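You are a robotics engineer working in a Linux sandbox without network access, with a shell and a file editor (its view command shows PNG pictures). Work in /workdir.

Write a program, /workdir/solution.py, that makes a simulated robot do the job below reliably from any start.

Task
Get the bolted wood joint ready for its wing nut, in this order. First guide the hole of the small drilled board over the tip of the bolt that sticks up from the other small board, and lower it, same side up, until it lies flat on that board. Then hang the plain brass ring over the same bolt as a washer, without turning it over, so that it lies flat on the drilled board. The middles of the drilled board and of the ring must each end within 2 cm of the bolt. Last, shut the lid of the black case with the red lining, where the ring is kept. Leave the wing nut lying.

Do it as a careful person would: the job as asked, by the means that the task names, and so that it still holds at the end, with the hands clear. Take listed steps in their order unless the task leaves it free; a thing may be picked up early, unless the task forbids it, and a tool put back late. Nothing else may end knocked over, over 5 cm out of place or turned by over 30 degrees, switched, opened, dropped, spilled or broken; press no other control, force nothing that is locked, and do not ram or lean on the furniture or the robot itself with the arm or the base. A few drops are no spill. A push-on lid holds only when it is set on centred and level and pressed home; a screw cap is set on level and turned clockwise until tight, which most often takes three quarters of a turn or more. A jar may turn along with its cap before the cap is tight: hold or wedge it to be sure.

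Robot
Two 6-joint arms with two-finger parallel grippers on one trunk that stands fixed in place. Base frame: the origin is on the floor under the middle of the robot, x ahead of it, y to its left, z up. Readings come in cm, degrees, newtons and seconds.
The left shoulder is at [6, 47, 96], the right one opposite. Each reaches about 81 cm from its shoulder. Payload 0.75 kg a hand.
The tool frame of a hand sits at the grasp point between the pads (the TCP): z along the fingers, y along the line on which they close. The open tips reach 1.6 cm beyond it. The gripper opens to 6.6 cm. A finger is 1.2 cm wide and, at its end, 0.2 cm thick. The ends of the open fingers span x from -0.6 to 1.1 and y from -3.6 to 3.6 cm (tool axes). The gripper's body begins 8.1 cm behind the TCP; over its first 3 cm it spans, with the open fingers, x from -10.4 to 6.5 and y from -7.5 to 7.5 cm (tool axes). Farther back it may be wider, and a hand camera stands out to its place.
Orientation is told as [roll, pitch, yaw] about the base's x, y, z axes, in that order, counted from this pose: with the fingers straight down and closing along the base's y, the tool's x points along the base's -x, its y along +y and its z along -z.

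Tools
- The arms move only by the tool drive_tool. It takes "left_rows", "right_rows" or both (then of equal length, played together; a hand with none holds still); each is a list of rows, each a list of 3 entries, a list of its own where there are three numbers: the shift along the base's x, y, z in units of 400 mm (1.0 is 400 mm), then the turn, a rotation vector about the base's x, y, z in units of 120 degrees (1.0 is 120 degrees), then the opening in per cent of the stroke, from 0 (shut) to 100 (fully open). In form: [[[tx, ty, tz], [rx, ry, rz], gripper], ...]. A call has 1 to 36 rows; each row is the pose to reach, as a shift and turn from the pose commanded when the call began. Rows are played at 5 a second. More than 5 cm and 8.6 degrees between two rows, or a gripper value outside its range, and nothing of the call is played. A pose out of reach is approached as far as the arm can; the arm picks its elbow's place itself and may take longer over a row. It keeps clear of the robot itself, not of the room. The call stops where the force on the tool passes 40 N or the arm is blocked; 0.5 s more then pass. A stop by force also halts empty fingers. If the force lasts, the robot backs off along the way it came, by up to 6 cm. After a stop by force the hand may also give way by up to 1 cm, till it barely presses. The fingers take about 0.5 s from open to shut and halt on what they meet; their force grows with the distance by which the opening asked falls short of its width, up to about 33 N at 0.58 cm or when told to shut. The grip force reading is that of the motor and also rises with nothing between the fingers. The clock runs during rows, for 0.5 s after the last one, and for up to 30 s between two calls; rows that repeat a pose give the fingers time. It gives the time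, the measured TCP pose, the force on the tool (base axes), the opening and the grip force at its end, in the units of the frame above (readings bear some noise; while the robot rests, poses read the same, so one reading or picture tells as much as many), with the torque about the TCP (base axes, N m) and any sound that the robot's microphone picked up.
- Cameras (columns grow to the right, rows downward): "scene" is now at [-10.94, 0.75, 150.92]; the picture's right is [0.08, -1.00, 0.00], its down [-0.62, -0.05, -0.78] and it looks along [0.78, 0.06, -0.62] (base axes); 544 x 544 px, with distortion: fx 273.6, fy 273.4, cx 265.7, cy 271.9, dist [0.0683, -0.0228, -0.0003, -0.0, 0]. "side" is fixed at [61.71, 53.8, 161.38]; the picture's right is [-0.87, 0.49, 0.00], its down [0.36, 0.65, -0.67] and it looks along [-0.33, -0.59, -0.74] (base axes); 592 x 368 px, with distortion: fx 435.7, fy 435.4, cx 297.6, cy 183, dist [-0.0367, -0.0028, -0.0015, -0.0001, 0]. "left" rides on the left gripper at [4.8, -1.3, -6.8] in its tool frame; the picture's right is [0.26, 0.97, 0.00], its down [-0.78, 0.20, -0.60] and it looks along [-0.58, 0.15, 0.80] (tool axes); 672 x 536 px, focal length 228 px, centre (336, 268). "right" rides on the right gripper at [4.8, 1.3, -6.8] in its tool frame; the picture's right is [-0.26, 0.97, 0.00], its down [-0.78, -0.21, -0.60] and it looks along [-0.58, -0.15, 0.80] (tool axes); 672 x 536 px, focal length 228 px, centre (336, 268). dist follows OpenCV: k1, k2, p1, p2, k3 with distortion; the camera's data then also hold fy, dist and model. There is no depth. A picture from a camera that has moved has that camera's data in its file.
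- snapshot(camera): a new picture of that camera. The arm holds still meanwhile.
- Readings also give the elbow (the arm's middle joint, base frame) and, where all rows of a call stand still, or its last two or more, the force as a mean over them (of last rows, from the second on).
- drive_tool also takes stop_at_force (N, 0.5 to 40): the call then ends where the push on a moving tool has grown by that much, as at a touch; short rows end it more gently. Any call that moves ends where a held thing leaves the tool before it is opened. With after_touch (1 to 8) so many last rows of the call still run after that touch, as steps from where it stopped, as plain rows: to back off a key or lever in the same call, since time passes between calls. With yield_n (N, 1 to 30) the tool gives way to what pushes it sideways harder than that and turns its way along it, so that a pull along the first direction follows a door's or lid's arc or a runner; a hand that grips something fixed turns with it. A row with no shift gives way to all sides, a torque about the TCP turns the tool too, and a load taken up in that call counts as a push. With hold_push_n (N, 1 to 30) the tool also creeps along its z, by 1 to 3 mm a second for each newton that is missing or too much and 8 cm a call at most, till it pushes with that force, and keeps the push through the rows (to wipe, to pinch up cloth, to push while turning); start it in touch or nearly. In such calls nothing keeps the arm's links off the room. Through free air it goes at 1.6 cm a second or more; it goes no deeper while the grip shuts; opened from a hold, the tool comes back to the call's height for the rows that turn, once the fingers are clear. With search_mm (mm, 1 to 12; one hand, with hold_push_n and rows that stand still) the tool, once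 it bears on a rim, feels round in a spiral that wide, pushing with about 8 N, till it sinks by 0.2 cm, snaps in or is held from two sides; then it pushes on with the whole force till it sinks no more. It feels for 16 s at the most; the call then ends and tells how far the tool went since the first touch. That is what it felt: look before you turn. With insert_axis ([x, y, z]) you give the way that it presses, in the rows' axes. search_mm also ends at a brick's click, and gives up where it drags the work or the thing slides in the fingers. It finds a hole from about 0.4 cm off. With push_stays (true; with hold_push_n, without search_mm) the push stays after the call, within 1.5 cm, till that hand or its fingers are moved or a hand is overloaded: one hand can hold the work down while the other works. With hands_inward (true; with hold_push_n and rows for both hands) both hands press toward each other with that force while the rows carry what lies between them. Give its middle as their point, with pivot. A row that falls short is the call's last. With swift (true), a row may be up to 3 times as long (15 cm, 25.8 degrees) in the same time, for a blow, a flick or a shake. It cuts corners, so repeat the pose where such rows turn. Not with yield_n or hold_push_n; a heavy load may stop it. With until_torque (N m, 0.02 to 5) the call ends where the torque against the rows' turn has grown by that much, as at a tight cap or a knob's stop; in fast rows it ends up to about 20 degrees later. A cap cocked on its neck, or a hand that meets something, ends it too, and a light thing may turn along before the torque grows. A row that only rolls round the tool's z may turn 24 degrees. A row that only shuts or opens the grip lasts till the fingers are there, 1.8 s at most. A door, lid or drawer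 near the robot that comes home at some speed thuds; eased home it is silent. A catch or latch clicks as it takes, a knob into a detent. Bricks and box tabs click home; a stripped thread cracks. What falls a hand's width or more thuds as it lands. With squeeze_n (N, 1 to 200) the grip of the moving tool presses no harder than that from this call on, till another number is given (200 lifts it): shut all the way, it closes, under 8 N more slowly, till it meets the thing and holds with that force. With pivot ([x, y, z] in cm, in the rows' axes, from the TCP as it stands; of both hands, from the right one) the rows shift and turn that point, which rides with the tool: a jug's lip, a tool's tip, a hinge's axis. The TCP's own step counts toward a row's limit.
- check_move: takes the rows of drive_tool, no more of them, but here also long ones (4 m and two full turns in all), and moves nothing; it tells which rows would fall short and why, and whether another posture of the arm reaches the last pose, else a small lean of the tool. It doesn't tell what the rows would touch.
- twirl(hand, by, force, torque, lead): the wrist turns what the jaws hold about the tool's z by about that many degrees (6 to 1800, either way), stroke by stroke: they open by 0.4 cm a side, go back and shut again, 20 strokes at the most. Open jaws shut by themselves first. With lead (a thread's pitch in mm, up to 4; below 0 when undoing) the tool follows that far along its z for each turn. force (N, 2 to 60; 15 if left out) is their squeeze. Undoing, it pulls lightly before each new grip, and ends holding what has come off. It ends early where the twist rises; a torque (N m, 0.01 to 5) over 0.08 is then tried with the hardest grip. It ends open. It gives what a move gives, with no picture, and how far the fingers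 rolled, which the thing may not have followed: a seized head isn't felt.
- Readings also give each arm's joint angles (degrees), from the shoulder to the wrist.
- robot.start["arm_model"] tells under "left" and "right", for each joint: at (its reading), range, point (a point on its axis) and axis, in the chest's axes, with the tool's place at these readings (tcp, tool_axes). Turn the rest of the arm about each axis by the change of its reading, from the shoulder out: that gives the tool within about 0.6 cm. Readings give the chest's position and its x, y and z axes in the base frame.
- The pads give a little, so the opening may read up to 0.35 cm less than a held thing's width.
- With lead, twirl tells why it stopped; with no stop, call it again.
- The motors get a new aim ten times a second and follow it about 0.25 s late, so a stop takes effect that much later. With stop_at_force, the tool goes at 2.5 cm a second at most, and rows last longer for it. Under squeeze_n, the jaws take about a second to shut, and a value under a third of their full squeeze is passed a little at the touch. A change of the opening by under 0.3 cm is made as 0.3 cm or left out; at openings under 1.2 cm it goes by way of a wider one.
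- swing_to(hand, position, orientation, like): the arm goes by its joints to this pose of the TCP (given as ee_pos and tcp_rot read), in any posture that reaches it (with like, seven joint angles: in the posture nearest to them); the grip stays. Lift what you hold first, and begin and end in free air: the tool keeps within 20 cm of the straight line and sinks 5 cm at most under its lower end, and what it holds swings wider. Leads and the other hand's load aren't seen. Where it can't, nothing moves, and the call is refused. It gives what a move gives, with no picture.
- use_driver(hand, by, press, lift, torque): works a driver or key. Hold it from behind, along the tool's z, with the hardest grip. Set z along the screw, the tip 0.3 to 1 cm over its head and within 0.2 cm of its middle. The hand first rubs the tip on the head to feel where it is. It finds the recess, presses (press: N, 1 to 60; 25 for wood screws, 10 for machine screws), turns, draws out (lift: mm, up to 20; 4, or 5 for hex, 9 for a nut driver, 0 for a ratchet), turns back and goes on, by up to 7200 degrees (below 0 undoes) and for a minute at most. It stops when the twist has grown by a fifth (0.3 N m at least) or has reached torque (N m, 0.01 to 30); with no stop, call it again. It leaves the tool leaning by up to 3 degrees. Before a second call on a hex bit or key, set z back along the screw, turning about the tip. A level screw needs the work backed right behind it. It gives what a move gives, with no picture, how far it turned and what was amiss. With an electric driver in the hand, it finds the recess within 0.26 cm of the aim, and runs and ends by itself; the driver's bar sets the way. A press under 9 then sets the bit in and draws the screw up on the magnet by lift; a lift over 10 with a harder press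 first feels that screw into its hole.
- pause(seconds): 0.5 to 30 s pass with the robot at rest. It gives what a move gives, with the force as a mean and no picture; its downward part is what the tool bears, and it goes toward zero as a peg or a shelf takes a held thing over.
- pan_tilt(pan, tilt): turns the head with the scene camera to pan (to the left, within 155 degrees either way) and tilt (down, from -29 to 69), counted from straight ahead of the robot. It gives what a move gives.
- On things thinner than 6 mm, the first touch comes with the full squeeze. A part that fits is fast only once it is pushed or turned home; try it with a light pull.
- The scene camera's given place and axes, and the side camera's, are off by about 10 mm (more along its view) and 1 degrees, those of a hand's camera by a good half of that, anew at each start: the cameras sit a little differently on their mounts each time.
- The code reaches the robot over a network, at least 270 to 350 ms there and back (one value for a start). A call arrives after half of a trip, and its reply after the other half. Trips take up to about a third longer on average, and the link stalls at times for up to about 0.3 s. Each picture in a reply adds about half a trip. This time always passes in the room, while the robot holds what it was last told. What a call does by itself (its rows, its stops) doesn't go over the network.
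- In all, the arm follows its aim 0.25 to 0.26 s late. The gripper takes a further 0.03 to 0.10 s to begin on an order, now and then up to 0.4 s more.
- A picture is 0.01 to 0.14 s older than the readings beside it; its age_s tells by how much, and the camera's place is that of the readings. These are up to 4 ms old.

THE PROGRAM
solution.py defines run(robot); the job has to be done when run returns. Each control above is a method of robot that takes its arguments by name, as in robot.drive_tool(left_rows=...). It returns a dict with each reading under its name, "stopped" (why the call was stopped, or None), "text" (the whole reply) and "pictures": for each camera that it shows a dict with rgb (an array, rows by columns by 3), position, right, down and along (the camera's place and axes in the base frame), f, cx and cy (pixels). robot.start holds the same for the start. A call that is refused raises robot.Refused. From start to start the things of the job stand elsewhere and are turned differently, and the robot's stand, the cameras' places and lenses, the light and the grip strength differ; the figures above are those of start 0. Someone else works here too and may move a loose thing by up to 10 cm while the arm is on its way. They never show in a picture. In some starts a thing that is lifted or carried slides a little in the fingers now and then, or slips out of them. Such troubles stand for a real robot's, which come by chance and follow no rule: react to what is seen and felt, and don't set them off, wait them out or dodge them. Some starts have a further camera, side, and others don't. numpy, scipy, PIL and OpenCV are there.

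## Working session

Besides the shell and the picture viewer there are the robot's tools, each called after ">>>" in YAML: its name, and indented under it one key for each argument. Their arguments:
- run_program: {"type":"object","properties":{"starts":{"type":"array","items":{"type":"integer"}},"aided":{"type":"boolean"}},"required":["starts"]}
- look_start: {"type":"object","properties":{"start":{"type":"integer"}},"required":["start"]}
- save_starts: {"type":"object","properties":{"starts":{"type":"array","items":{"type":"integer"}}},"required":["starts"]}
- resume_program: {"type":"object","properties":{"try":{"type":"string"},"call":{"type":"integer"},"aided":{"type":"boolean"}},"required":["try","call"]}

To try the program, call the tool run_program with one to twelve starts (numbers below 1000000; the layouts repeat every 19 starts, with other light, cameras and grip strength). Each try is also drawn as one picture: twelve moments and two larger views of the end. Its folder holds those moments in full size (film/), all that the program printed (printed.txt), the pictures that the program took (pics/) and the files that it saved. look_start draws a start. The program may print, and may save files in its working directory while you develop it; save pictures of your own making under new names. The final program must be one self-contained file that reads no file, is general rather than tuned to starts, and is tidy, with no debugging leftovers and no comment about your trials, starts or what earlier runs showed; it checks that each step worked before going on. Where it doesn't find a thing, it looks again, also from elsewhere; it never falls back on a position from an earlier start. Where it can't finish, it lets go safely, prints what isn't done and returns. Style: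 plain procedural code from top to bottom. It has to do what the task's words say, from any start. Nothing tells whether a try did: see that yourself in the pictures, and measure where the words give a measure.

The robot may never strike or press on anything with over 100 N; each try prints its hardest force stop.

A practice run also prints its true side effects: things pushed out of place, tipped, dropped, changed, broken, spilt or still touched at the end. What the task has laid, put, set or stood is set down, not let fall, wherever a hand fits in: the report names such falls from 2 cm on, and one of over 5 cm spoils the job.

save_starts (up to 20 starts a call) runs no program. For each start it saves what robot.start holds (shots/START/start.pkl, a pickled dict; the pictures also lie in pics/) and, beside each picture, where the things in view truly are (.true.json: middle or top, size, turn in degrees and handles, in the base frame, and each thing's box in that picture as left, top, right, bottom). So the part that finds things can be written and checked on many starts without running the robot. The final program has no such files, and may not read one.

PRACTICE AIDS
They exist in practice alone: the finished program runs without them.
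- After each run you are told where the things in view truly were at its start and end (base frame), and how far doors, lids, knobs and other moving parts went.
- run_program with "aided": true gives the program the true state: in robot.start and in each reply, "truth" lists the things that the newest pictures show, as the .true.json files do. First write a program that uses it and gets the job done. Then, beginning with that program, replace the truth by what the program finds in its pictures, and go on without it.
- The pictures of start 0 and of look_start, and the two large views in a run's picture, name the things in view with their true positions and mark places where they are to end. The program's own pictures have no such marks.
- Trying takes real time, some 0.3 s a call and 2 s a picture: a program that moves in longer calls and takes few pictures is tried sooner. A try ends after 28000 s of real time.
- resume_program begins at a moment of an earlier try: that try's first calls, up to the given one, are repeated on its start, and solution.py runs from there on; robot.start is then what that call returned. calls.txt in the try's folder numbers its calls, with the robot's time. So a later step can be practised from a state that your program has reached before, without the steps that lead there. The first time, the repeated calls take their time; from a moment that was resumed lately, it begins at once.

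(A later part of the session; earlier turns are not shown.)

>>> run_program:
  starts: [132,139,140,141,142,143,144,145,146,147,148,149]

```text
start 132: the program ran to its end; ended at 194 s after 112 calls; force stops 0; side effects: none; picture: runs/048_start132/film.png
truly, at the start (base frame, cm): drilled board middle [46.2, 18.5, 80.9], turned -90.0 degrees; board with bolt middle [47.5, 3.0, 83.1], turned 84.0 degrees; brass ring middle [42.9, -15.3, 85.4], turned -90.0 degrees; red-lined case lid middle [57.7, -20.4, 92.2], turned to 104.0 degrees (shut 0.0, open 104.0); cleaner spray trigger middle [46.7, -35.1, 102.6], turned to -0.0 degrees (shut 0.0, open 22.0); buffing pad middle [42.9, -15.3, 82.9], turned -90.0 degrees; weed control spray trigger middle [55.9, -34.5, 102.6], turned to -0.0 degrees (shut 0.0, open 22.0); cleaner spray bottle middle [44.3, -37.8, 93.5], turned -132.0 degrees; red-lined case middle [47.0, -19.8, 82.5], turned -93.0 degrees; coiled black cable middle [48.8, -23.4, 81.6]; weed control spray bottle middle [53.5, -37.2, 93.5], turned -132.0 degrees; glue bottle cap middle [35.8, -53.3, 91.1], turned -150.0 degrees; glue bottle middle [35.8, -53.3, 86.2], turned -150.0 degrees; small screwdriver middle [57.7, 26.2, 82.0], turned -2.0 degrees; wing nut middle [62.0, 8.0, 81.0], turned -90.0 degrees
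truly, at the end (base frame, cm): drilled board middle [47.5, 3.0, 82.8], turned -110.0 degrees; board with bolt middle [47.4, 3.1, 83.1], turned 84.0 degrees; brass ring middle [48.5, 2.4, 84.2], turned -73.0 degrees; red-lined case lid middle [46.7, -19.9, 86.2], turned to -0.0 degrees (shut 0.0, open 104.0); buffing pad middle [42.6, -15.6, 82.9], turned -89.0 degrees; cleaner spray trigger middle [46.7, -35.1, 102.6], turned to -0.0 degrees (shut 0.0, open 22.0); red-lined case middle [46.8, -19.9, 82.5], turned -92.0 degrees; coiled black cable middle [48.6, -23.5, 81.6]; cleaner spray bottle middle [44.3, -37.8, 93.5], turned -132.0 degrees; weed control spray trigger middle [55.9, -34.5, 102.6], turned to -0.0 degrees (shut 0.0, open 22.0); weed control spray bottle middle [53.5, -37.2, 93.5], turned -132.0 degrees; small screwdriver middle [57.7, 26.2, 82.0], turned -2.0 degrees; wing nut middle [62.0, 8.0, 81.0], turned -90.0 degrees; pliers handle middle [53.7, 28.6, 80.4], turned to 0.0 degrees (shut 0.0, open 30.0); pliers middle [53.5, 30.5, 80.4], turned -12.0 degrees; bent chrome tube middle [62.6, 25.3, 81.1], turned -106.0 degrees
truly, parts that move: red-lined case lid turns from 0 (shut) to 104 (open) degrees: 104 at the start, -0 to 104 on the way, -0 at the end; cleaner spray trigger turns from 0 (shut) to 22 (open) degrees: -0 at the start, -0 to -0 on the way, -0 at the end; weed control spray trigger turns from 0 (shut) to 22 (open) degrees: -0 at the start, -0 to -0 on the way, -0 at the end; pliers handle turns from 0 (shut) to 30 (open) degrees: 0 at the start, 0 to 0 on the way, 0 at the end; parts organiser lid turns from 0 (shut) to 92 (open) degrees: -0 at the start, -0 to -0 on the way, -0 at the end; smoked plastic case lid turns from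 0 (shut) to 100 (open) degrees: -0 at the start, -0 to -0 on the way, -0 at the end; clear storage box lid turns from 0 (shut) to 100 (open) degrees: -0 at the start, -0 to -0 on the way, -0 at the end

start 139: the program ran to its end; ended at 178 s after 99 calls; force stops 0; side effects: none; picture: runs/048_start139/film.png
truly, at the start (base frame, cm): drilled board middle [39.9, 20.4, 80.9], turned -90.0 degrees; board with bolt middle [44.6, 5.7, 83.1], turned -80.0 degrees; brass ring middle [37.9, -15.3, 85.4], turned -90.0 degrees; red-lined case lid middle [52.7, -20.4, 92.2], turned to 104.0 degrees (shut 0.0, open 104.0); cleaner spray trigger middle [41.7, -35.1, 102.6], turned to -0.0 degrees (shut 0.0, open 22.0); weed control spray trigger middle [50.9, -34.5, 102.6], turned to -0.0 degrees (shut 0.0, open 22.0); buffing pad middle [37.9, -15.3, 82.9], turned -90.0 degrees; cleaner spray bottle middle [39.3, -37.8, 93.5], turned -132.0 degrees; red-lined case middle [42.0, -19.8, 82.5], turned -93.0 degrees; coiled black cable middle [43.8, -23.4, 81.6]; weed control spray bottle middle [48.5, -37.2, 93.5], turned -132.0 degrees; glue bottle cap middle [30.8, -53.3, 91.1], turned -150.0 degrees; small screwdriver middle [52.7, 26.2, 82.0], turned -2.0 degrees; wing nut middle [57.0, 8.0, 81.0], turned -90.0 degrees; smoked plastic case lid middle [69.9, -17.1, 104.3], turned to -0.0 degrees (shut 0.0, open 100.0); smoked plastic case middle [70.0, -17.1, 101.0], turned -90.0 degrees
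truly, at the end (base frame, cm): drilled board middle [44.7, 5.8, 82.8], turned -111.0 degrees; board with bolt middle [44.6, 5.8, 83.1], turned -80.0 degrees; brass ring middle [44.8, 5.5, 84.2], turned -69.0 degrees; red-lined case lid middle [42.1, -19.8, 86.2], turned to -0.0 degrees (shut 0.0, open 104.0); buffing pad middle [38.0, -15.4, 82.9], turned -90.0 degrees; cleaner spray trigger middle [41.7, -35.1, 102.6], turned to -0.0 degrees (shut 0.0, open 22.0); red-lined case middle [42.1, -19.8, 82.5], turned -93.0 degrees; coiled black cable middle [43.9, -23.4, 81.6]; weed control spray trigger middle [50.9, -34.5, 102.6], turned to -0.0 degrees (shut 0.0, open 22.0); cleaner spray bottle middle [39.3, -37.8, 93.5], turned -132.0 degrees; weed control spray bottle middle [48.5, -37.2, 93.5], turned -132.0 degrees; small screwdriver middle [52.7, 26.2, 82.0], turned -2.0 degrees; wing nut middle [57.0, 8.0, 81.0], turned -90.0 degrees; pliers handle middle [48.7, 28.6, 80.4], turned to 0.0 degrees (shut 0.0, open 30.0); pliers middle [48.5, 30.5, 80.4], turned -12.0 degrees; bent chrome tube middle [57.6, 25.3, 81.1], turned -106.0 degrees
truly, parts that move: red-lined case lid turns from 0 (shut) to 104 (open) degrees: 104 at the start, -0 to 104 on the way, -0 at the end; cleaner spray trigger turns from 0 (shut) to 22 (open) degrees: -0 at the start, -0 to -0 on the way, -0 at the end; weed control spray trigger turns from 0 (shut) to 22 (open) degrees: -0 at the start, -0 to -0 on the way, -0 at the end; smoked plastic case lid turns from 0 (shut) to 100 (open) degrees: -0 at the start, -0 to -0 on the way, -0 at the end; pliers handle turns from 0 (shut) to 30 (open) degrees: 0 at the start, 0 to 0 on the way, 0 at the end; oilstone box lid turns from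 0 (shut) to 108 (open) degrees: 108 at the start, 108 to 108 on the way, 108 at the end; parts organiser lid turns from 0 (shut) to 92 (open) degrees: -0 at the start, -0 to -0 on the way, -0 at the end; clear storage box lid turns from 0 (shut) to 100 (open) degrees: -0 at the start, -0 to -0 on the way, -0 at the end

start 140: the program ran to its end; ended at 200 s after 117 calls; force stops 0; side effects: none; picture: runs/048_start140/film.png
truly, at the start (base frame, cm): drilled board middle [39.6, 23.1, 80.9], turned -90.0 degrees; board with bolt middle [44.6, 13.0, 83.1], turned -173.0 degrees; brass ring middle [37.9, -10.3, 85.4], turned -90.0 degrees; red-lined case lid middle [52.7, -15.4, 92.2], turned to 104.0 degrees (shut 0.0, open 104.0); cleaner spray trigger middle [41.7, -30.1, 102.6], turned to -0.0 degrees (shut 0.0, open 22.0); weed control spray trigger middle [50.9, -29.5, 102.6], turned to -0.0 degrees (shut 0.0, open 22.0); cleaner spray bottle middle [39.3, -32.8, 93.5], turned -132.0 degrees; buffing pad middle [37.9, -10.3, 82.9], turned -90.0 degrees; weed control spray bottle middle [48.5, -32.2, 93.5], turned -132.0 degrees; red-lined case middle [42.0, -14.8, 82.5], turned -93.0 degrees; coiled black cable middle [43.8, -18.4, 81.6]; glue bottle cap middle [30.8, -48.3, 91.1], turned -150.0 degrees; smoked plastic case lid middle [69.9, -12.1, 104.3], turned to -0.0 degrees (shut 0.0, open 100.0); glue bottle middle [30.8, -48.3, 86.2], turned -150.0 degrees; smoked plastic case middle [70.0, -12.1, 101.0], turned -90.0 degrees; 50 mm bolt middle [59.9, -16.6, 80.9], turned -75.0 degrees
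truly, at the end (base frame, cm): drilled board middle [44.6, 13.2, 82.8], turned -105.0 degrees; board with bolt middle [44.6, 13.2, 83.1], turned -173.0 degrees; brass ring middle [45.0, 12.9, 84.2], turned -71.0 degrees; red-lined case lid middle [41.9, -14.9, 86.2], turned to -0.0 degrees (shut 0.0, open 104.0); buffing pad middle [37.8, -10.4, 82.9], turned -90.0 degrees; cleaner spray trigger middle [41.7, -30.1, 102.6], turned to -0.0 degrees (shut 0.0, open 22.0); red-lined case middle [41.9, -14.9, 82.5], turned -93.0 degrees; coiled black cable middle [43.7, -18.5, 81.6]; cleaner spray bottle middle [39.3, -32.8, 93.5], turned -132.0 degrees; weed control spray trigger middle [50.9, -29.5, 102.6], turned to -0.0 degrees (shut 0.0, open 22.0); weed control spray bottle middle [48.5, -32.2, 93.5], turned -132.0 degrees; small screwdriver middle [52.7, 31.2, 82.0], turned -2.0 degrees; 50 mm bolt middle [59.9, -16.6, 80.9], turned -75.0 degrees; wing nut middle [57.0, 13.0, 81.0], turned -90.0 degrees; 40 mm bolt middle [59.7, -6.8, 80.9], turned -75.0 degrees; pliers handle middle [48.7, 33.6, 80.4], turned to 0.0 degrees (shut 0.0, open 30.0)
truly, parts that move: red-lined case lid turns from 0 (shut) to 104 (open) degrees: 104 at the start, -0 to 104 on the way, -0 at the end; cleaner spray trigger turns from 0 (shut) to 22 (open) degrees: -0 at the start, -0 to -0 on the way, -0 at the end; weed control spray trigger turns from 0 (shut) to 22 (open) degrees: -0 at the start, -0 to -0 on the way, -0 at the end; smoked plastic case lid turns from 0 (shut) to 100 (open) degrees: -0 at the start, -0 to -0 on the way, -0 at the end; pliers handle turns from 0 (shut) to 30 (open) degrees: 0 at the start, 0 to 0 on the way, 0 at the end; clear storage box lid turns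 from 0 (shut) to 100 (open) degrees: -0 at the start, -0 to -0 on the way, -0 at the end; parts organiser lid turns from 0 (shut) to 92 (open) degrees: -0 at the start, -0 to -0 on the way, -0 at the end

start 141: the program ran to its end; ended at 167 s after 95 calls; force stops 0; side effects: none; picture: runs/048_start141/film.png
truly, at the start (base frame, cm): drilled board middle [43.4, 14.2, 80.9], turned -90.0 degrees; board with bolt middle [47.1, 2.7, 83.1], turned 162.0 degrees; brass ring middle [42.9, -10.3, 85.4], turned -90.0 degrees; red-lined case lid middle [57.7, -15.4, 92.2], turned to 104.0 degrees (shut 0.0, open 104.0); cleaner spray trigger middle [46.7, -30.1, 102.6], turned to -0.0 degrees (shut 0.0, open 22.0); cleaner spray bottle middle [44.3, -32.8, 93.5], turned -132.0 degrees; weed control spray trigger middle [55.9, -29.5, 102.6], turned to -0.0 degrees (shut 0.0, open 22.0); buffing pad middle [42.9, -10.3, 82.9], turned -90.0 degrees; weed control spray bottle middle [53.5, -32.2, 93.5], turned -132.0 degrees; glue bottle cap middle [35.8, -48.3, 91.1], turned -150.0 degrees; red-lined case middle [47.0, -14.8, 82.5], turned -93.0 degrees; coiled black cable middle [48.8, -18.4, 81.6]; glue bottle middle [35.8, -48.3, 86.2], turned -150.0 degrees; putty tin middle [46.3, -53.5, 90.8], turned -150.0 degrees; steel rod middle [50.3, -56.2, 97.2], turned 2.0 degrees
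truly, at the end (base frame, cm): drilled board middle [47.3, 2.7, 82.8], turned -104.0 degrees; board with bolt middle [47.2, 2.7, 83.1], turned 162.0 degrees; brass ring middle [47.6, 2.7, 84.2], turned -75.0 degrees; red-lined case lid middle [47.0, -14.8, 86.2], turned to -0.0 degrees (shut 0.0, open 104.0); buffing pad middle [43.1, -10.2, 82.9], turned -90.0 degrees; cleaner spray trigger middle [46.7, -30.1, 102.6], turned to -0.0 degrees (shut 0.0, open 22.0); red-lined case middle [47.1, -14.8, 82.5], turned -93.0 degrees; coiled black cable middle [48.8, -18.4, 81.6]; cleaner spray bottle middle [44.3, -32.8, 93.5], turned -132.0 degrees; weed control spray trigger middle [55.9, -29.5, 102.6], turned to -0.0 degrees (shut 0.0, open 22.0); weed control spray bottle middle [53.5, -32.2, 93.5], turned -132.0 degrees; small screwdriver middle [57.7, 31.2, 82.0], turned -2.0 degrees; wing nut middle [62.0, 13.0, 81.0], turned -90.0 degrees; pliers handle middle [53.7, 33.6, 80.4], turned to 0.0 degrees (shut 0.0, open 30.0); pliers middle [53.5, 35.5, 80.4], turned -12.0 degrees; bent chrome tube middle [62.6, 30.3, 81.1], turned -106.0 degrees
truly, parts that move: red-lined case lid turns from 0 (shut) to 104 (open) degrees: 104 at the start, -0 to 104 on the way, -0 at the end; cleaner spray trigger turns from 0 (shut) to 22 (open) degrees: -0 at the start, -0 to -0 on the way, -0 at the end; weed control spray trigger turns from 0 (shut) to 22 (open) degrees: -0 at the start, -0 to -0 on the way, -0 at the end; pliers handle turns from 0 (shut) to 30 (open) degrees: 0 at the start, 0 to 0 on the way, 0 at the end; parts organiser lid turns from 0 (shut) to 92 (open) degrees: -0 at the start, -0 to -0 on the way, -0 at the end; smoked plastic case lid turns from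 0 (shut) to 100 (open) degrees: -0 at the start, -0 to -0 on the way, -0 at the end; clear storage box lid turns from 0 (shut) to 100 (open) degrees: -0 at the start, -0 to -0 on the way, -0 at the end

start 142: the program ran to its end; ended at 223 s after 131 calls; force stops 0; side effects: none; picture: runs/048_start142/film.png
truly, at the start (base frame, cm): drilled board middle [55.5, 15.3, 80.9], turned -90.0 degrees; board with bolt middle [46.2, 0.6, 83.1], turned 58.0 degrees; brass ring middle [42.9, -15.3, 85.4], turned -90.0 degrees; red-lined case lid middle [57.7, -20.4, 92.2], turned to 104.0 degrees (shut 0.0, open 104.0); cleaner spray trigger middle [46.7, -35.1, 102.6], turned to -0.0 degrees (shut 0.0, open 22.0); weed control spray trigger middle [55.9, -34.5, 102.6], turned to -0.0 degrees (shut 0.0, open 22.0); cleaner spray bottle middle [44.3, -37.8, 93.5], turned -132.0 degrees; buffing pad middle [42.9, -15.3, 82.9], turned -90.0 degrees; red-lined case middle [47.0, -19.8, 82.5], turned -93.0 degrees; coiled black cable middle [48.8, -23.4, 81.6]; weed control spray bottle middle [53.5, -37.2, 93.5], turned -132.0 degrees; glue bottle cap middle [35.8, -53.3, 91.1], turned -150.0 degrees; small screwdriver middle [57.7, 26.2, 82.0], turned -2.0 degrees; pliers handle middle [53.7, 28.6, 80.4], turned to 0.0 degrees (shut 0.0, open 30.0); wing nut middle [62.0, 8.0, 81.0], turned -90.0 degrees
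truly, at the end (base frame, cm): drilled board middle [46.0, 0.9, 82.8], turned -113.0 degrees; board with bolt middle [46.0, 1.0, 83.1], turned 59.0 degrees; brass ring middle [46.0, 1.2, 84.2], turned -76.0 degrees; red-lined case lid middle [47.1, -19.8, 86.2], turned to -0.0 degrees (shut 0.0, open 104.0); buffing pad middle [43.1, -15.3, 82.9], turned -90.0 degrees; cleaner spray trigger middle [46.7, -35.1, 102.6], turned to -0.0 degrees (shut 0.0, open 22.0); red-lined case middle [47.1, -19.8, 82.5], turned -93.0 degrees; coiled black cable middle [48.9, -23.5, 81.6]; cleaner spray bottle middle [44.3, -37.8, 93.5], turned -132.0 degrees; weed control spray trigger middle [55.9, -34.5, 102.6], turned to -0.0 degrees (shut 0.0, open 22.0); weed control spray bottle middle [53.5, -37.2, 93.5], turned -132.0 degrees; small screwdriver middle [57.7, 26.2, 82.0], turned -2.0 degrees; wing nut middle [62.0, 8.0, 81.0], turned -90.0 degrees; pliers handle middle [53.7, 28.6, 80.4], turned to 0.0 degrees (shut 0.0, open 30.0); pliers middle [53.5, 30.5, 80.4], turned -12.0 degrees; bent chrome tube middle [62.7, 25.3, 81.1], turned -106.0 degrees
truly, parts that move: red-lined case lid turns from 0 (shut) to 104 (open) degrees: 104 at the start, -0 to 104 on the way, -0 at the end; cleaner spray trigger turns from 0 (shut) to 22 (open) degrees: -0 at the start, -0 to -0 on the way, -0 at the end; weed control spray trigger turns from 0 (shut) to 22 (open) degrees: -0 at the start, -0 to -0 on the way, -0 at the end; pliers handle turns from 0 (shut) to 30 (open) degrees: 0 at the start, 0 to 0 on the way, 0 at the end; oilstone box lid turns from 0 (shut) to 108 (open) degrees: 108 at the start, 108 to 108 on the way, 108 at the end; parts organiser lid turns from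 0 (shut) to 92 (open) degrees: -0 at the start, -0 to -0 on the way, -0 at the end; smoked plastic case lid turns from 0 (shut) to 100 (open) degrees: -0 at the start, -0 to -0 on the way, -0 at the end; clear storage box lid turns from 0 (shut) to 100 (open) degrees: -0 at the start, -0 to -0 on the way, -0 at the end

start 143: the program ran to its end; ended at 169 s after 95 calls; force stops 0; side effects: none; picture: runs/048_start143/film.png
truly, at the start (base frame, cm): drilled board middle [44.2, 18.6, 80.9], turned -90.0 degrees; board with bolt middle [47.0, 3.2, 83.1], turned -7.0 degrees; brass ring middle [42.9, -15.3, 85.4], turned -90.0 degrees; red-lined case lid middle [57.7, -20.4, 92.2], turned to 104.0 degrees (shut 0.0, open 104.0); cleaner spray trigger middle [46.7, -35.1, 102.6], turned to -0.0 degrees (shut 0.0, open 22.0); weed control spray trigger middle [55.9, -34.5, 102.6], turned to -0.0 degrees (shut 0.0, open 22.0); cleaner spray bottle middle [44.3, -37.8, 93.5], turned -132.0 degrees; buffing pad middle [42.9, -15.3, 82.9], turned -90.0 degrees; weed control spray bottle middle [53.5, -37.2, 93.5], turned -132.0 degrees; red-lined case middle [47.0, -19.8, 82.5], turned -93.0 degrees; coiled black cable middle [48.8, -23.4, 81.6]; glue bottle cap middle [35.8, -53.3, 91.1], turned -150.0 degrees; glue bottle middle [35.8, -53.3, 86.2], turned -150.0 degrees; putty tin middle [46.3, -58.5, 90.8], turned -150.0 degrees; smoked plastic case lid middle [74.9, -17.1, 104.3], turned to -0.0 degrees (shut 0.0, open 100.0); steel rod middle [50.3, -61.2, 97.2], turned 2.0 degrees
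truly, at the end (base frame, cm): drilled board middle [47.0, 3.3, 82.8], turned -110.0 degrees; board with bolt middle [47.0, 3.3, 83.1], turned -7.0 degrees; brass ring middle [47.2, 3.0, 84.2], turned -78.0 degrees; red-lined case lid middle [47.1, -19.7, 86.2], turned to -0.0 degrees (shut 0.0, open 104.0); buffing pad middle [43.0, -15.2, 82.9], turned -90.0 degrees; cleaner spray trigger middle [46.7, -35.1, 102.6], turned to -0.0 degrees (shut 0.0, open 22.0); red-lined case middle [47.1, -19.7, 82.5], turned -93.0 degrees; coiled black cable middle [48.9, -23.4, 81.6]; cleaner spray bottle middle [44.3, -37.8, 93.5], turned -132.0 degrees; weed control spray trigger middle [55.9, -34.5, 102.6], turned to -0.0 degrees (shut 0.0, open 22.0); weed control spray bottle middle [53.5, -37.2, 93.5], turned -132.0 degrees; small screwdriver middle [57.7, 26.2, 82.0], turned -2.0 degrees; wing nut middle [62.0, 8.0, 81.0], turned -90.0 degrees; pliers handle middle [53.7, 28.6, 80.4], turned to 0.0 degrees (shut 0.0, open 30.0); pliers middle [53.5, 30.5, 80.4], turned -12.0 degrees; 50 mm bolt middle [67.9, -21.4, 80.9], turned -115.0 degrees
truly, parts that move: red-lined case lid turns from 0 (shut) to 104 (open) degrees: 104 at the start, -0 to 104 on the way, -0 at the end; cleaner spray trigger turns from 0 (shut) to 22 (open) degrees: -0 at the start, -0 to -0 on the way, -0 at the end; weed control spray trigger turns from 0 (shut) to 22 (open) degrees: -0 at the start, -0 to -0 on the way, -0 at the end; smoked plastic case lid turns from 0 (shut) to 100 (open) degrees: -0 at the start, -0 to -0 on the way, -0 at the end; pliers handle turns from 0 (shut) to 30 (open) degrees: 0 at the start, 0 to 0 on the way, 0 at the end; parts organiser lid turns from 0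 (shut) to 92 (open) degrees: -0 at the start, -0 to -0 on the way, -0 at the end; clear storage box lid turns from 0 (shut) to 100 (open) degrees: -0 at the start, -0 to -0 on the way, -0 at the end

start 144: the program ran to its end; ended at 263 s after 169 calls; force stops 0; side effects: none; picture: runs/048_start144/film.png
truly, at the start (base frame, cm): drilled board middle [38.6, 25.2, 80.9], turned -90.0 degrees; board with bolt middle [41.0, 10.3, 83.1], turned 103.0 degrees; brass ring middle [37.9, -10.3, 85.4], turned -90.0 degrees; red-lined case lid middle [52.7, -15.4, 92.2], turned to 104.0 degrees (shut 0.0, open 104.0); cleaner spray trigger middle [41.7, -30.1, 102.6], turned to -0.0 degrees (shut 0.0, open 22.0); buffing pad middle [37.9, -10.3, 82.9], turned -90.0 degrees; weed control spray trigger middle [50.9, -29.5, 102.6], turned to -0.0 degrees (shut 0.0, open 22.0); cleaner spray bottle middle [39.3, -32.8, 93.5], turned -132.0 degrees; red-lined case middle [42.0, -14.8, 82.5], turned -93.0 degrees; coiled black cable middle [43.8, -18.4, 81.6]; weed control spray bottle middle [48.5, -32.2, 93.5], turned -132.0 degrees; glue bottle cap middle [30.8, -48.3, 91.1], turned -150.0 degrees; small screwdriver middle [52.7, 31.2, 82.0], turned -2.0 degrees; wing nut middle [57.0, 13.0, 81.0], turned -90.0 degrees; smoked plastic case lid middle [69.9, -12.1, 104.3], turned to -0.0 degrees (shut 0.0, open 100.0); pliers handle middle [48.7, 33.6, 80.4], turned to 0.0 degrees (shut 0.0, open 30.0)
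truly, at the end (base frame, cm): drilled board middle [41.3, 10.3, 82.8], turned -109.0 degrees; board with bolt middle [41.2, 10.3, 83.1], turned 103.0 degrees; brass ring middle [41.6, 10.1, 84.2], turned -70.0 degrees; red-lined case lid middle [42.0, -14.8, 86.2], turned to -0.0 degrees (shut 0.0, open 104.0); buffing pad middle [38.0, -10.2, 82.9], turned -90.0 degrees; cleaner spray trigger middle [41.7, -30.1, 102.6], turned to -0.0 degrees (shut 0.0, open 22.0); red-lined case middle [42.0, -14.8, 82.5], turned -93.0 degrees; coiled black cable middle [43.8, -18.4, 81.6]; cleaner spray bottle middle [39.3, -32.8, 93.5], turned -132.0 degrees; weed control spray bottle middle [48.5, -32.2, 93.5], turned -132.0 degrees; small screwdriver middle [52.7, 31.2, 82.0], turned -2.0 degrees; 50 mm bolt middle [59.9, -16.6, 80.9], turned -75.0 degrees; wing nut middle [57.0, 13.0, 81.0], turned -90.0 degrees; 40 mm bolt middle [59.7, -6.8, 80.9], turned -75.0 degrees; pliers handle middle [48.7, 33.6, 80.4], turned to 0.0 degrees (shut 0.0, open 30.0); pliers middle [48.5, 35.5, 80.4], turned -12.0 degrees
truly, parts that move: red-lined case lid turns from 0 (shut) to 104 (open) degrees: 104 at the start, -0 to 104 on the way, -0 at the end; cleaner spray trigger turns from 0 (shut) to 22 (open) degrees: -0 at the start, -0 to -0 on the way, -0 at the end; weed control spray trigger turns from 0 (shut) to 22 (open) degrees: -0 at the start, -0 to -0 on the way, -0 at the end; smoked plastic case lid turns from 0 (shut) to 100 (open) degrees: -0 at the start, -0 to -0 on the way, -0 at the end; pliers handle turns from 0 (shut) to 30 (open) degrees: 0 at the start, 0 to 0 on the way, 0 at the end; oilstone box lid turns from 0 (shut) to 108 (open) degrees: 108 at the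 start, 108 to 108 on the way, 108 at the end; clear storage box lid turns from 0 (shut) to 100 (open) degrees: -0 at the start, -0 to -0 on the way, -0 at the end; parts organiser lid turns from 0 (shut) to 92 (open) degrees: -0 at the start, -0 to -0 on the way, -0 at the end

start 145: the program ran to its end; ended at 175 s after 97 calls; force stops 0; side effects: none; picture: runs/048_start145/film.png
truly, at the start (base frame, cm): drilled board middle [38.7, 23.9, 80.9], turned -90.0 degrees; board with bolt middle [42.4, 7.1, 83.1], turned -72.0 degrees; brass ring middle [37.9, -10.3, 85.4], turned -90.0 degrees; red-lined case lid middle [52.7, -15.4, 92.2], turned to 104.0 degrees (shut 0.0, open 104.0); cleaner spray trigger middle [41.7, -30.1, 102.6], turned to -0.0 degrees (shut 0.0, open 22.0); weed control spray trigger middle [50.9, -29.5, 102.6], turned to -0.0 degrees (shut 0.0, open 22.0); cleaner spray bottle middle [39.3, -32.8, 93.5], turned -132.0 degrees; buffing pad middle [37.9, -10.3, 82.9], turned -90.0 degrees; weed control spray bottle middle [48.5, -32.2, 93.5], turned -132.0 degrees; red-lined case middle [42.0, -14.8, 82.5], turned -93.0 degrees; coiled black cable middle [43.8, -18.4, 81.6]; glue bottle cap middle [30.8, -48.3, 91.1], turned -150.0 degrees; smoked plastic case lid middle [69.9, -12.2, 104.3], turned to -0.0 degrees (shut 0.0, open 100.0); wing nut middle [57.0, 13.0, 81.0], turned -90.0 degrees; smoked plastic case middle [70.0, -12.2, 101.0], turned -90.0 degrees; glue bottle middle [30.8, -48.3, 86.2], turned -150.0 degrees
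truly, at the end (base frame, cm): drilled board middle [42.5, 7.2, 82.8], turned -111.0 degrees; board with bolt middle [42.4, 7.3, 83.1], turned -72.0 degrees; brass ring middle [42.7, 6.9, 84.2], turned -72.0 degrees; red-lined case lid middle [41.9, -14.8, 86.2], turned to -0.0 degrees (shut 0.0, open 104.0); buffing pad middle [37.9, -10.3, 82.9], turned -90.0 degrees; cleaner spray trigger middle [41.7, -30.1, 102.6], turned to -0.0 degrees (shut 0.0, open 22.0); red-lined case middle [42.0, -14.8, 82.5], turned -93.0 degrees; coiled black cable middle [43.8, -18.4, 81.6]; cleaner spray bottle middle [39.3, -32.8, 93.5], turned -132.0 degrees; weed control spray trigger middle [50.9, -29.5, 102.6], turned to -0.0 degrees (shut 0.0, open 22.0); weed control spray bottle middle [48.5, -32.2, 93.5], turned -132.0 degrees; small screwdriver middle [52.7, 31.2, 82.0], turned -2.0 degrees; wing nut middle [57.0, 13.0, 81.0], turned -90.0 degrees; pliers handle middle [48.7, 33.6, 80.4], turned to 0.0 degrees (shut 0.0, open 30.0); pliers middle [48.5, 35.5, 80.4], turned -12.0 degrees; bent chrome tube middle [57.7, 30.3, 81.1], turned -106.0 degrees
truly, parts that move: red-lined case lid turns from 0 (shut) to 104 (open) degrees: 104 at the start, -0 to 104 on the way, -0 at the end; cleaner spray trigger turns from 0 (shut) to 22 (open) degrees: -0 at the start, -0 to -0 on the way, -0 at the end; weed control spray trigger turns from 0 (shut) to 22 (open) degrees: -0 at the start, -0 to -0 on the way, -0 at the end; smoked plastic case lid turns from 0 (shut) to 100 (open) degrees: -0 at the start, -0 to -0 on the way, -0 at the end; pliers handle turns from 0 (shut) to 30 (open) degrees: 0 at the start, 0 to 0 on the way, 0 at the end; parts organiser lid turns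 from 0 (shut) to 92 (open) degrees: -0 at the start, -0 to -0 on the way, -0 at the end; clear storage box lid turns from 0 (shut) to 100 (open) degrees: -0 at the start, -0 to -0 on the way, -0 at the end

start 146: the program ran to its end; ended at 173 s after 99 calls; force stops 0; side effects: none; picture: runs/048_start146/film.png
truly, at the start (base frame, cm): drilled board middle [39.1, 20.9, 80.9], turned -90.0 degrees; board with bolt middle [45.7, 10.2, 83.1], turned -33.0 degrees; brass ring middle [37.9, -10.3, 85.4], turned -90.0 degrees; red-lined case lid middle [52.7, -15.4, 92.2], turned to 104.0 degrees (shut 0.0, open 104.0); cleaner spray trigger middle [41.7, -30.1, 102.6], turned to -0.0 degrees (shut 0.0, open 22.0); weed control spray trigger middle [50.9, -29.5, 102.6], turned to -0.0 degrees (shut 0.0, open 22.0); cleaner spray bottle middle [39.3, -32.8, 93.5], turned -132.0 degrees; buffing pad middle [37.9, -10.3, 82.9], turned -90.0 degrees; weed control spray bottle middle [48.5, -32.2, 93.5], turned -132.0 degrees; red-lined case middle [42.0, -14.8, 82.5], turned -93.0 degrees; coiled black cable middle [43.8, -18.4, 81.6]; glue bottle cap middle [30.8, -48.3, 91.1], turned -150.0 degrees; glue bottle middle [30.8, -48.3, 86.2], turned -150.0 degrees; smoked plastic case lid middle [69.9, -12.1, 104.3], turned to -0.0 degrees (shut 0.0, open 100.0); smoked plastic case middle [70.0, -12.1, 101.0], turned -90.0 degrees; putty tin middle [41.3, -53.5, 90.8], turned -150.0 degrees
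truly, at the end (base frame, cm): drilled board middle [45.8, 10.0, 82.8], turned -107.0 degrees; board with bolt middle [45.7, 10.1, 83.1], turned -33.0 degrees; brass ring middle [46.2, 9.9, 84.2], turned -68.0 degrees; red-lined case lid middle [41.9, -14.8, 86.2], turned to -0.0 degrees (shut 0.0, open 104.0); buffing pad middle [37.9, -10.3, 82.9], turned -89.0 degrees; cleaner spray trigger middle [41.7, -30.1, 102.6], turned to -0.0 degrees (shut 0.0, open 22.0); red-lined case middle [42.0, -14.8, 82.5], turned -92.0 degrees; coiled black cable middle [43.8, -18.5, 81.6]; weed control spray trigger middle [50.9, -29.5, 102.6], turned to -0.0 degrees (shut 0.0, open 22.0); cleaner spray bottle middle [39.3, -32.8, 93.5], turned -132.0 degrees; weed control spray bottle middle [48.5, -32.2, 93.5], turned -132.0 degrees; small screwdriver middle [52.7, 31.2, 82.0], turned -2.0 degrees; wing nut middle [57.0, 13.0, 81.0], turned -90.0 degrees; pliers handle middle [48.7, 33.6, 80.4], turned to 0.0 degrees (shut 0.0, open 30.0); pliers middle [48.5, 35.5, 80.4], turned -12.0 degrees; bent chrome tube middle [57.6, 30.3, 81.1], turned -106.0 degrees
truly, parts that move: red-lined case lid turns from 0 (shut) to 104 (open) degrees: 104 at the start, -0 to 104 on the way, -0 at the end; cleaner spray trigger turns from 0 (shut) to 22 (open) degrees: -0 at the start, -0 to -0 on the way, -0 at the end; weed control spray trigger turns from 0 (shut) to 22 (open) degrees: -0 at the start, -0 to -0 on the way, -0 at the end; smoked plastic case lid turns from 0 (shut) to 100 (open) degrees: -0 at the start, -0 to -0 on the way, -0 at the end; pliers handle turns from 0 (shut) to 30 (open) degrees: 0 at the start, 0 to 0 on the way, 0 at the end; parts organiser lid turns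 from 0 (shut) to 92 (open) degrees: -0 at the start, -0 to -0 on the way, -0 at the end; clear storage box lid turns from 0 (shut) to 100 (open) degrees: -0 at the start, -0 to -0 on the way, -0 at the end

start 147: the program ran to its end; ended at 210 s after 128 calls; force stops 0; side effects: none; picture: runs/048_start147/film.png
truly, at the start (base frame, cm): drilled board middle [42.0, 21.2, 80.9], turned -90.0 degrees; board with bolt middle [43.1, 7.4, 83.1], turned -95.0 degrees; brass ring middle [37.9, -10.3, 85.4], turned -90.0 degrees; red-lined case lid middle [52.7, -15.4, 92.2], turned to 104.0 degrees (shut 0.0, open 104.0); cleaner spray trigger middle [41.7, -30.1, 102.6], turned to -0.0 degrees (shut 0.0, open 22.0); weed control spray trigger middle [50.9, -29.5, 102.6], turned to -0.0 degrees (shut 0.0, open 22.0); cleaner spray bottle middle [39.3, -32.8, 93.5], turned -132.0 degrees; buffing pad middle [37.9, -10.3, 82.9], turned -90.0 degrees; red-lined case middle [42.0, -14.8, 82.5], turned -93.0 degrees; weed control spray bottle middle [48.5, -32.2, 93.5], turned -132.0 degrees; coiled black cable middle [43.8, -18.4, 81.6]; glue bottle cap middle [30.8, -48.3, 91.1], turned -150.0 degrees; smoked plastic case lid middle [69.9, -12.1, 104.3], turned to -0.0 degrees (shut 0.0, open 100.0); smoked plastic case middle [70.0, -12.1, 101.0], turned -90.0 degrees; glue bottle middle [30.8, -48.3, 86.2], turned -150.0 degrees; putty tin middle [41.3, -53.5, 90.8], turned -150.0 degrees
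truly, at the end (base frame, cm): drilled board middle [43.1, 7.4, 82.8], turned -110.0 degrees; board with bolt middle [43.1, 7.4, 83.1], turned -95.0 degrees; brass ring middle [43.4, 7.1, 84.2], turned -71.0 degrees; red-lined case lid middle [42.0, -14.9, 86.2], turned to -0.0 degrees (shut 0.0, open 104.0); buffing pad middle [37.9, -10.5, 82.9], turned -90.0 degrees; cleaner spray trigger middle [41.7, -30.1, 102.6], turned to -0.0 degrees (shut 0.0, open 22.0); red-lined case middle [42.1, -14.9, 82.5], turned -93.0 degrees; coiled black cable middle [43.9, -18.6, 81.6]; cleaner spray bottle middle [39.3, -32.8, 93.5], turned -132.0 degrees; weed control spray trigger middle [50.9, -29.5, 102.6], turned to -0.0 degrees (shut 0.0, open 22.0); weed control spray bottle middle [48.5, -32.2, 93.5], turned -132.0 degrees; small screwdriver middle [52.7, 31.2, 82.0], turned -2.0 degrees; wing nut middle [57.0, 13.0, 81.0], turned -90.0 degrees; pliers handle middle [48.7, 33.6, 80.4], turned to 0.0 degrees (shut 0.0, open 30.0); pliers middle [48.5, 35.5, 80.4], turned -12.0 degrees; bent chrome tube middle [57.6, 30.3, 81.1], turned -106.0 degrees
truly, parts that move: red-lined case lid turns from 0 (shut) to 104 (open) degrees: 104 at the start, -0 to 104 on the way, -0 at the end; cleaner spray trigger turns from 0 (shut) to 22 (open) degrees: -0 at the start, -0 to -0 on the way, -0 at the end; weed control spray trigger turns from 0 (shut) to 22 (open) degrees: -0 at the start, -0 to -0 on the way, -0 at the end; smoked plastic case lid turns from 0 (shut) to 100 (open) degrees: -0 at the start, -0 to -0 on the way, -0 at the end; pliers handle turns from 0 (shut) to 30 (open) degrees: 0 at the start, 0 to 0 on the way, 0 at the end; parts organiser lid turns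 from 0 (shut) to 92 (open) degrees: -0 at the start, -0 to -0 on the way, -0 at the end; clear storage box lid turns from 0 (shut) to 100 (open) degrees: -0 at the start, -0 to -0 on the way, -0 at the end

start 148: the program ran to its end; ended at 198 s after 114 calls; force stops 0; side effects: none; picture: runs/048_start148/film.png
truly, at the start (base frame, cm): drilled board middle [53.3, 19.4, 80.9], turned -90.0 degrees; board with bolt middle [41.2, 5.6, 83.1], turned 93.0 degrees; brass ring middle [37.9, -10.3, 85.4], turned -90.0 degrees; red-lined case lid middle [52.7, -15.4, 92.2], turned to 104.0 degrees (shut 0.0, open 104.0); cleaner spray trigger middle [41.7, -30.1, 102.6], turned to -0.0 degrees (shut 0.0, open 22.0); weed control spray trigger middle [50.9, -29.5, 102.6], turned to -0.0 degrees (shut 0.0, open 22.0); buffing pad middle [37.9, -10.3, 82.9], turned -90.0 degrees; cleaner spray bottle middle [39.3, -32.8, 93.5], turned -132.0 degrees; red-lined case middle [42.0, -14.8, 82.5], turned -93.0 degrees; coiled black cable middle [43.8, -18.4, 81.6]; weed control spray bottle middle [48.5, -32.2, 93.5], turned -132.0 degrees; glue bottle cap middle [30.8, -48.3, 91.1], turned -150.0 degrees; wing nut middle [57.0, 13.0, 81.0], turned -90.0 degrees; small screwdriver middle [52.7, 31.2, 82.0], turned -2.0 degrees; pliers handle middle [48.7, 33.6, 80.4], turned to 0.0 degrees (shut 0.0, open 30.0)
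truly, at the end (base frame, cm): drilled board middle [41.4, 5.7, 82.8], turned -113.0 degrees; board with bolt middle [41.4, 5.7, 83.1], turned 93.0 degrees; brass ring middle [41.7, 5.7, 84.2], turned -73.0 degrees; red-lined case lid middle [42.1, -14.7, 86.2], turned to -0.0 degrees (shut 0.0, open 104.0); buffing pad middle [38.1, -10.2, 82.9], turned -90.0 degrees; cleaner spray trigger middle [41.7, -30.1, 102.6], turned to -0.0 degrees (shut 0.0, open 22.0); red-lined case middle [42.2, -14.7, 82.5], turned -93.0 degrees; coiled black cable middle [44.0, -18.3, 81.6]; cleaner spray bottle middle [39.3, -32.8, 93.5], turned -132.0 degrees; weed control spray bottle middle [48.5, -32.2, 93.5], turned -132.0 degrees; small screwdriver middle [52.7, 31.2, 82.0], turned -2.0 degrees; wing nut middle [57.0, 13.0, 81.0], turned -90.0 degrees; pliers handle middle [48.7, 33.6, 80.4], turned to 0.0 degrees (shut 0.0, open 30.0); 50 mm bolt middle [59.9, -16.6, 80.9], turned -75.0 degrees; 40 mm bolt middle [59.7, -6.8, 80.9], turned -75.0 degrees; pliers middle [48.5, 35.5, 80.4], turned -12.0 degrees
truly, parts that move: red-lined case lid turns from 0 (shut) to 104 (open) degrees: 104 at the start, -0 to 104 on the way, -0 at the end; cleaner spray trigger turns from 0 (shut) to 22 (open) degrees: -0 at the start, -0 to -0 on the way, -0 at the end; weed control spray trigger turns from 0 (shut) to 22 (open) degrees: -0 at the start, -0 to -0 on the way, -0 at the end; pliers handle turns from 0 (shut) to 30 (open) degrees: 0 at the start, 0 to 0 on the way, 0 at the end; oilstone box lid turns from 0 (shut) to 108 (open) degrees: 108 at the start, 108 to 108 on the way, 108 at the end; smoked plastic case lid turns from 0 (shut) to 100 (open) degrees: -0 at the start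, -0 to -0 on the way, -0 at the end; clear storage box lid turns from 0 (shut) to 100 (open) degrees: -0 at the start, -0 to -0 on the way, -0 at the end; parts organiser lid turns from 0 (shut) to 92 (open) degrees: -0 at the start, -0 to -0 on the way, -0 at the end

start 149: the program ran to its end; ended at 159 s after 90 calls; force stops 0; side effects: none; picture: runs/048_start149/film.png
truly, at the start (base frame, cm): drilled board middle [41.4, 18.5, 80.9], turned -90.0 degrees; board with bolt middle [42.4, 2.9, 83.1], turned 176.0 degrees; brass ring middle [37.9, -10.3, 85.4], turned -90.0 degrees; red-lined case lid middle [52.7, -15.4, 92.2], turned to 104.0 degrees (shut 0.0, open 104.0); cleaner spray trigger middle [41.7, -30.1, 102.6], turned to -0.0 degrees (shut 0.0, open 22.0); weed control spray trigger middle [50.9, -29.5, 102.6], turned to -0.0 degrees (shut 0.0, open 22.0); cleaner spray bottle middle [39.3, -32.8, 93.5], turned -132.0 degrees; buffing pad middle [37.9, -10.3, 82.9], turned -90.0 degrees; weed control spray bottle middle [48.5, -32.2, 93.5], turned -132.0 degrees; red-lined case middle [42.0, -14.8, 82.5], turned -93.0 degrees; coiled black cable middle [43.8, -18.4, 81.6]; glue bottle cap middle [30.8, -48.3, 91.1], turned -150.0 degrees; glue bottle middle [30.8, -48.3, 86.2], turned -150.0 degrees; putty tin middle [41.3, -53.5, 90.8], turned -150.0 degrees; wing nut middle [57.0, 13.0, 81.0], turned -90.0 degrees; steel rod middle [45.3, -56.2, 97.2], turned 2.0 degrees
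truly, at the end (base frame, cm): drilled board middle [42.7, 2.8, 82.8], turned -106.0 degrees; board with bolt middle [42.6, 2.8, 83.1], turned 176.0 degrees; brass ring middle [42.8, 2.8, 84.2], turned -76.0 degrees; red-lined case lid middle [42.1, -14.7, 86.2], turned to -0.0 degrees (shut 0.0, open 104.0); buffing pad middle [38.3, -10.0, 82.9], turned -90.0 degrees; cleaner spray trigger middle [41.7, -30.1, 102.6], turned to -0.0 degrees (shut 0.0, open 22.0); red-lined case middle [42.1, -14.7, 82.5], turned -93.0 degrees; coiled black cable middle [43.9, -18.3, 81.6]; cleaner spray bottle middle [39.3, -32.8, 93.5], turned -132.0 degrees; weed control spray trigger middle [50.9, -29.5, 102.6], turned to -0.0 degrees (shut 0.0, open 22.0); weed control spray bottle middle [48.5, -32.2, 93.5], turned -132.0 degrees; small screwdriver middle [52.7, 31.2, 82.0], turned -2.0 degrees; wing nut middle [57.0, 13.0, 81.0], turned -90.0 degrees; pliers handle middle [48.7, 33.6, 80.4], turned to 0.0 degrees (shut 0.0, open 30.0); pliers middle [48.5, 35.5, 80.4], turned -12.0 degrees; bent chrome tube middle [57.6, 30.3, 81.1], turned -106.0 degrees
truly, parts that move: red-lined case lid turns from 0 (shut) to 104 (open) degrees: 104 at the start, -0 to 104 on the way, -0 at the end; cleaner spray trigger turns from 0 (shut) to 22 (open) degrees: -0 at the start, -0 to -0 on the way, -0 at the end; weed control spray trigger turns from 0 (shut) to 22 (open) degrees: -0 at the start, -0 to -0 on the way, -0 at the end; pliers handle turns from 0 (shut) to 30 (open) degrees: 0 at the start, 0 to 0 on the way, 0 at the end; parts organiser lid turns from 0 (shut) to 92 (open) degrees: -0 at the start, -0 to -0 on the way, -0 at the end; smoked plastic case lid turns from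 0 (shut) to 100 (open) degrees: -0 at the start, -0 to -0 on the way, -0 at the end; clear storage box lid turns from 0 (shut) to 100 (open) degrees: -0 at the start, -0 to -0 on the way, -0 at the end
```

```bash
cd /workdir && cmp solution.py dev/final_048.txt && echo same; ls runs | tail -15; cmp solution.py runs/048_start149/solution.py && echo same2; wc -l solution.py
```

```text
same
047_start136
047_start137
047_start138
048_start132
048_start139
048_start140
048_start141
048_start142
048_start143
048_start144
048_start145
048_start146
048_start147
048_start148
048_start149
same2
1178 solution.py
```

```bash
cd /workdir && cat runs/048_start144/calls.txt | cut -c1-170 | head -180
```

```text
1 2.9 s drive_tool
2 4.2 s drive_tool
3 4.5 s snapshot
4 9.9 s drive_tool
5 15.2 s drive_tool
6 15.5 s snapshot
7 17.3 s drive_tool
8 17.7 s snapshot
9 19.7 s drive_tool
10 21.0 s drive_tool
11 21.3 s snapshot
12 23.1 s drive_tool
13 24.4 s drive_tool
14 24.8 s snapshot
15 28.9 s drive_tool
16 30.2 s drive_tool
17 30.7 s snapshot
18 32.7 s drive_tool
19 33.0 s snapshot
20 35.1 s drive_tool
21 37.0 s drive_tool
22 38.3 s drive_tool
23 38.7 s snapshot
24 40.8 s drive_tool
25 41.1 s snapshot
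26 43.2 s drive_tool
27 43.6 s snapshot
28 45.5 s drive_tool
29 45.8 s snapshot
30 47.8 s drive_tool
31 48.1 s snapshot
32 50.6 s drive_tool
33 52.5 s drive_tool
34 53.8 s drive_tool
35 54.1 s snapshot
36 57.0 s drive_tool
37 58.2 s drive_tool
38 58.6 s snapshot
39 60.1 s drive_tool
40 60.5 s snapshot
41 62.5 s drive_tool
42 62.8 s snapshot
43 64.3 s drive_tool
44 64.6 s snapshot
45 67.2 s drive_tool
46 68.7 s drive_tool
47 69.0 s snapshot
48 70.8 s drive_tool
49 71.1 s snapshot
50 73.8 s drive_tool
51 75.3 s drive_tool
52 75.7 s snapshot
53 77.4 s drive_tool
54 77.8 s snapshot
55 79.3 s drive_tool
56 79.6 s snapshot
57 81.2 s drive_tool
58 81.5 s snapshot
59 83.1 s drive_tool
60 83.5 s snapshot
61 85.0 s drive_tool
62 85.4 s snapshot
63 87.4 s drive_tool
64 87.7 s snapshot
65 90.4 s drive_tool
66 91.9 s drive_tool
67 93.2 s drive_tool
68 93.5 s snapshot
69 95.3 s drive_tool
70 95.7 s snapshot
71 98.8 s drive_tool
72 100.3 s drive_tool
73 101.5 s drive_tool
74 102.0 s snapshot
75 103.7 s drive_tool
76 104.0 s snapshot
77 105.8 s drive_tool
78 106.1 s snapshot
79 108.8 s drive_tool
80 110.3 s drive_tool
81 111.5 s drive_tool
82 111.8 s snapshot
83 113.6 s drive_tool
84 114.0 s snapshot
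85 117.2 s drive_tool
86 118.6 s drive_tool
87 119.9 s drive_tool
88 120.2 s snapshot
89 121.7 s drive_tool
90 122.0 s snapshot
91 125.0 s drive_tool
92 126.4 s drive_tool
93 126.8 s snapshot
94 128.5 s drive_tool
95 128.8 s snapshot
96 131.5 s drive_tool
97 133.0 s drive_tool
98 134.3 s drive_tool
99 134.6 s snapshot
100 136.4 s drive_tool
101 136.7 s snapshot
102 139.7 s drive_tool
103 141.1 s drive_tool
104 142.4 s drive_tool
105 142.7 s snapshot
106 144.5 s drive_tool
107 144.9 s snapshot
108 146.3 s drive_tool
109 146.7 s snapshot
110 148.2 s drive_tool
111 148.6 s snapshot
112 151.1 s drive_tool
113 153.0 s drive_tool
114 155.6 s drive_tool
115 157.5 s drive_tool
116 159.5 s drive_tool
117 161.6 s drive_tool
118 163.2 s drive_tool
119 163.6 s snapshot
120 165.9 s drive_tool
121 166.3 s snapshot
122 169.9 s drive_tool
123 171.1 s drive_tool
124 171.4 s snapshot
125 173.8 s drive_tool
126 174.1 s snapshot
127 175.9 s drive_tool
128 176.2 s snapshot
129 178.1 s drive_tool
130 178.4 s snapshot
131 180.4 s drive_tool
132 182.2 s drive_tool
133 185.5 s drive_tool
134 186.7 s drive_tool
135 187.0 s snapshot
136 188.5 s drive_tool
137 191.8 s drive_tool
138 193.6 s drive_tool
139 195.7 s drive_tool
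140 197.8 s drive_tool
141 199.4 s drive_tool
142 199.8 s snapshot
143 201.8 s drive_tool
144 203.7 s drive_tool
145 204.0 s snapshot
146 209.7 s drive_tool
147 210.9 s drive_tool
148 217.4 s drive_tool
149 217.7 s snapshot
150 219.7 s drive_tool
151 226.1 s drive_tool
152 230.0 s drive_tool
153 233.0 s drive_tool
154 234.7 s drive_tool
155 236.3 s drive_tool
156 238.0 s drive_tool
157 239.4 s drive_tool
158 241.3 s drive_tool
159 243.1 s drive_tool
160 245.8 s drive_tool
161 247.5 s drive_tool
162 247.8 s snapshot
163 251.7 s drive_tool
164 253.4 s drive_tool
165 255.1 s drive_tool
166 256.7 s drive_tool
167 258.4 s drive_tool
168 261.7 s drive_tool
169 262.1 s snapshot
```

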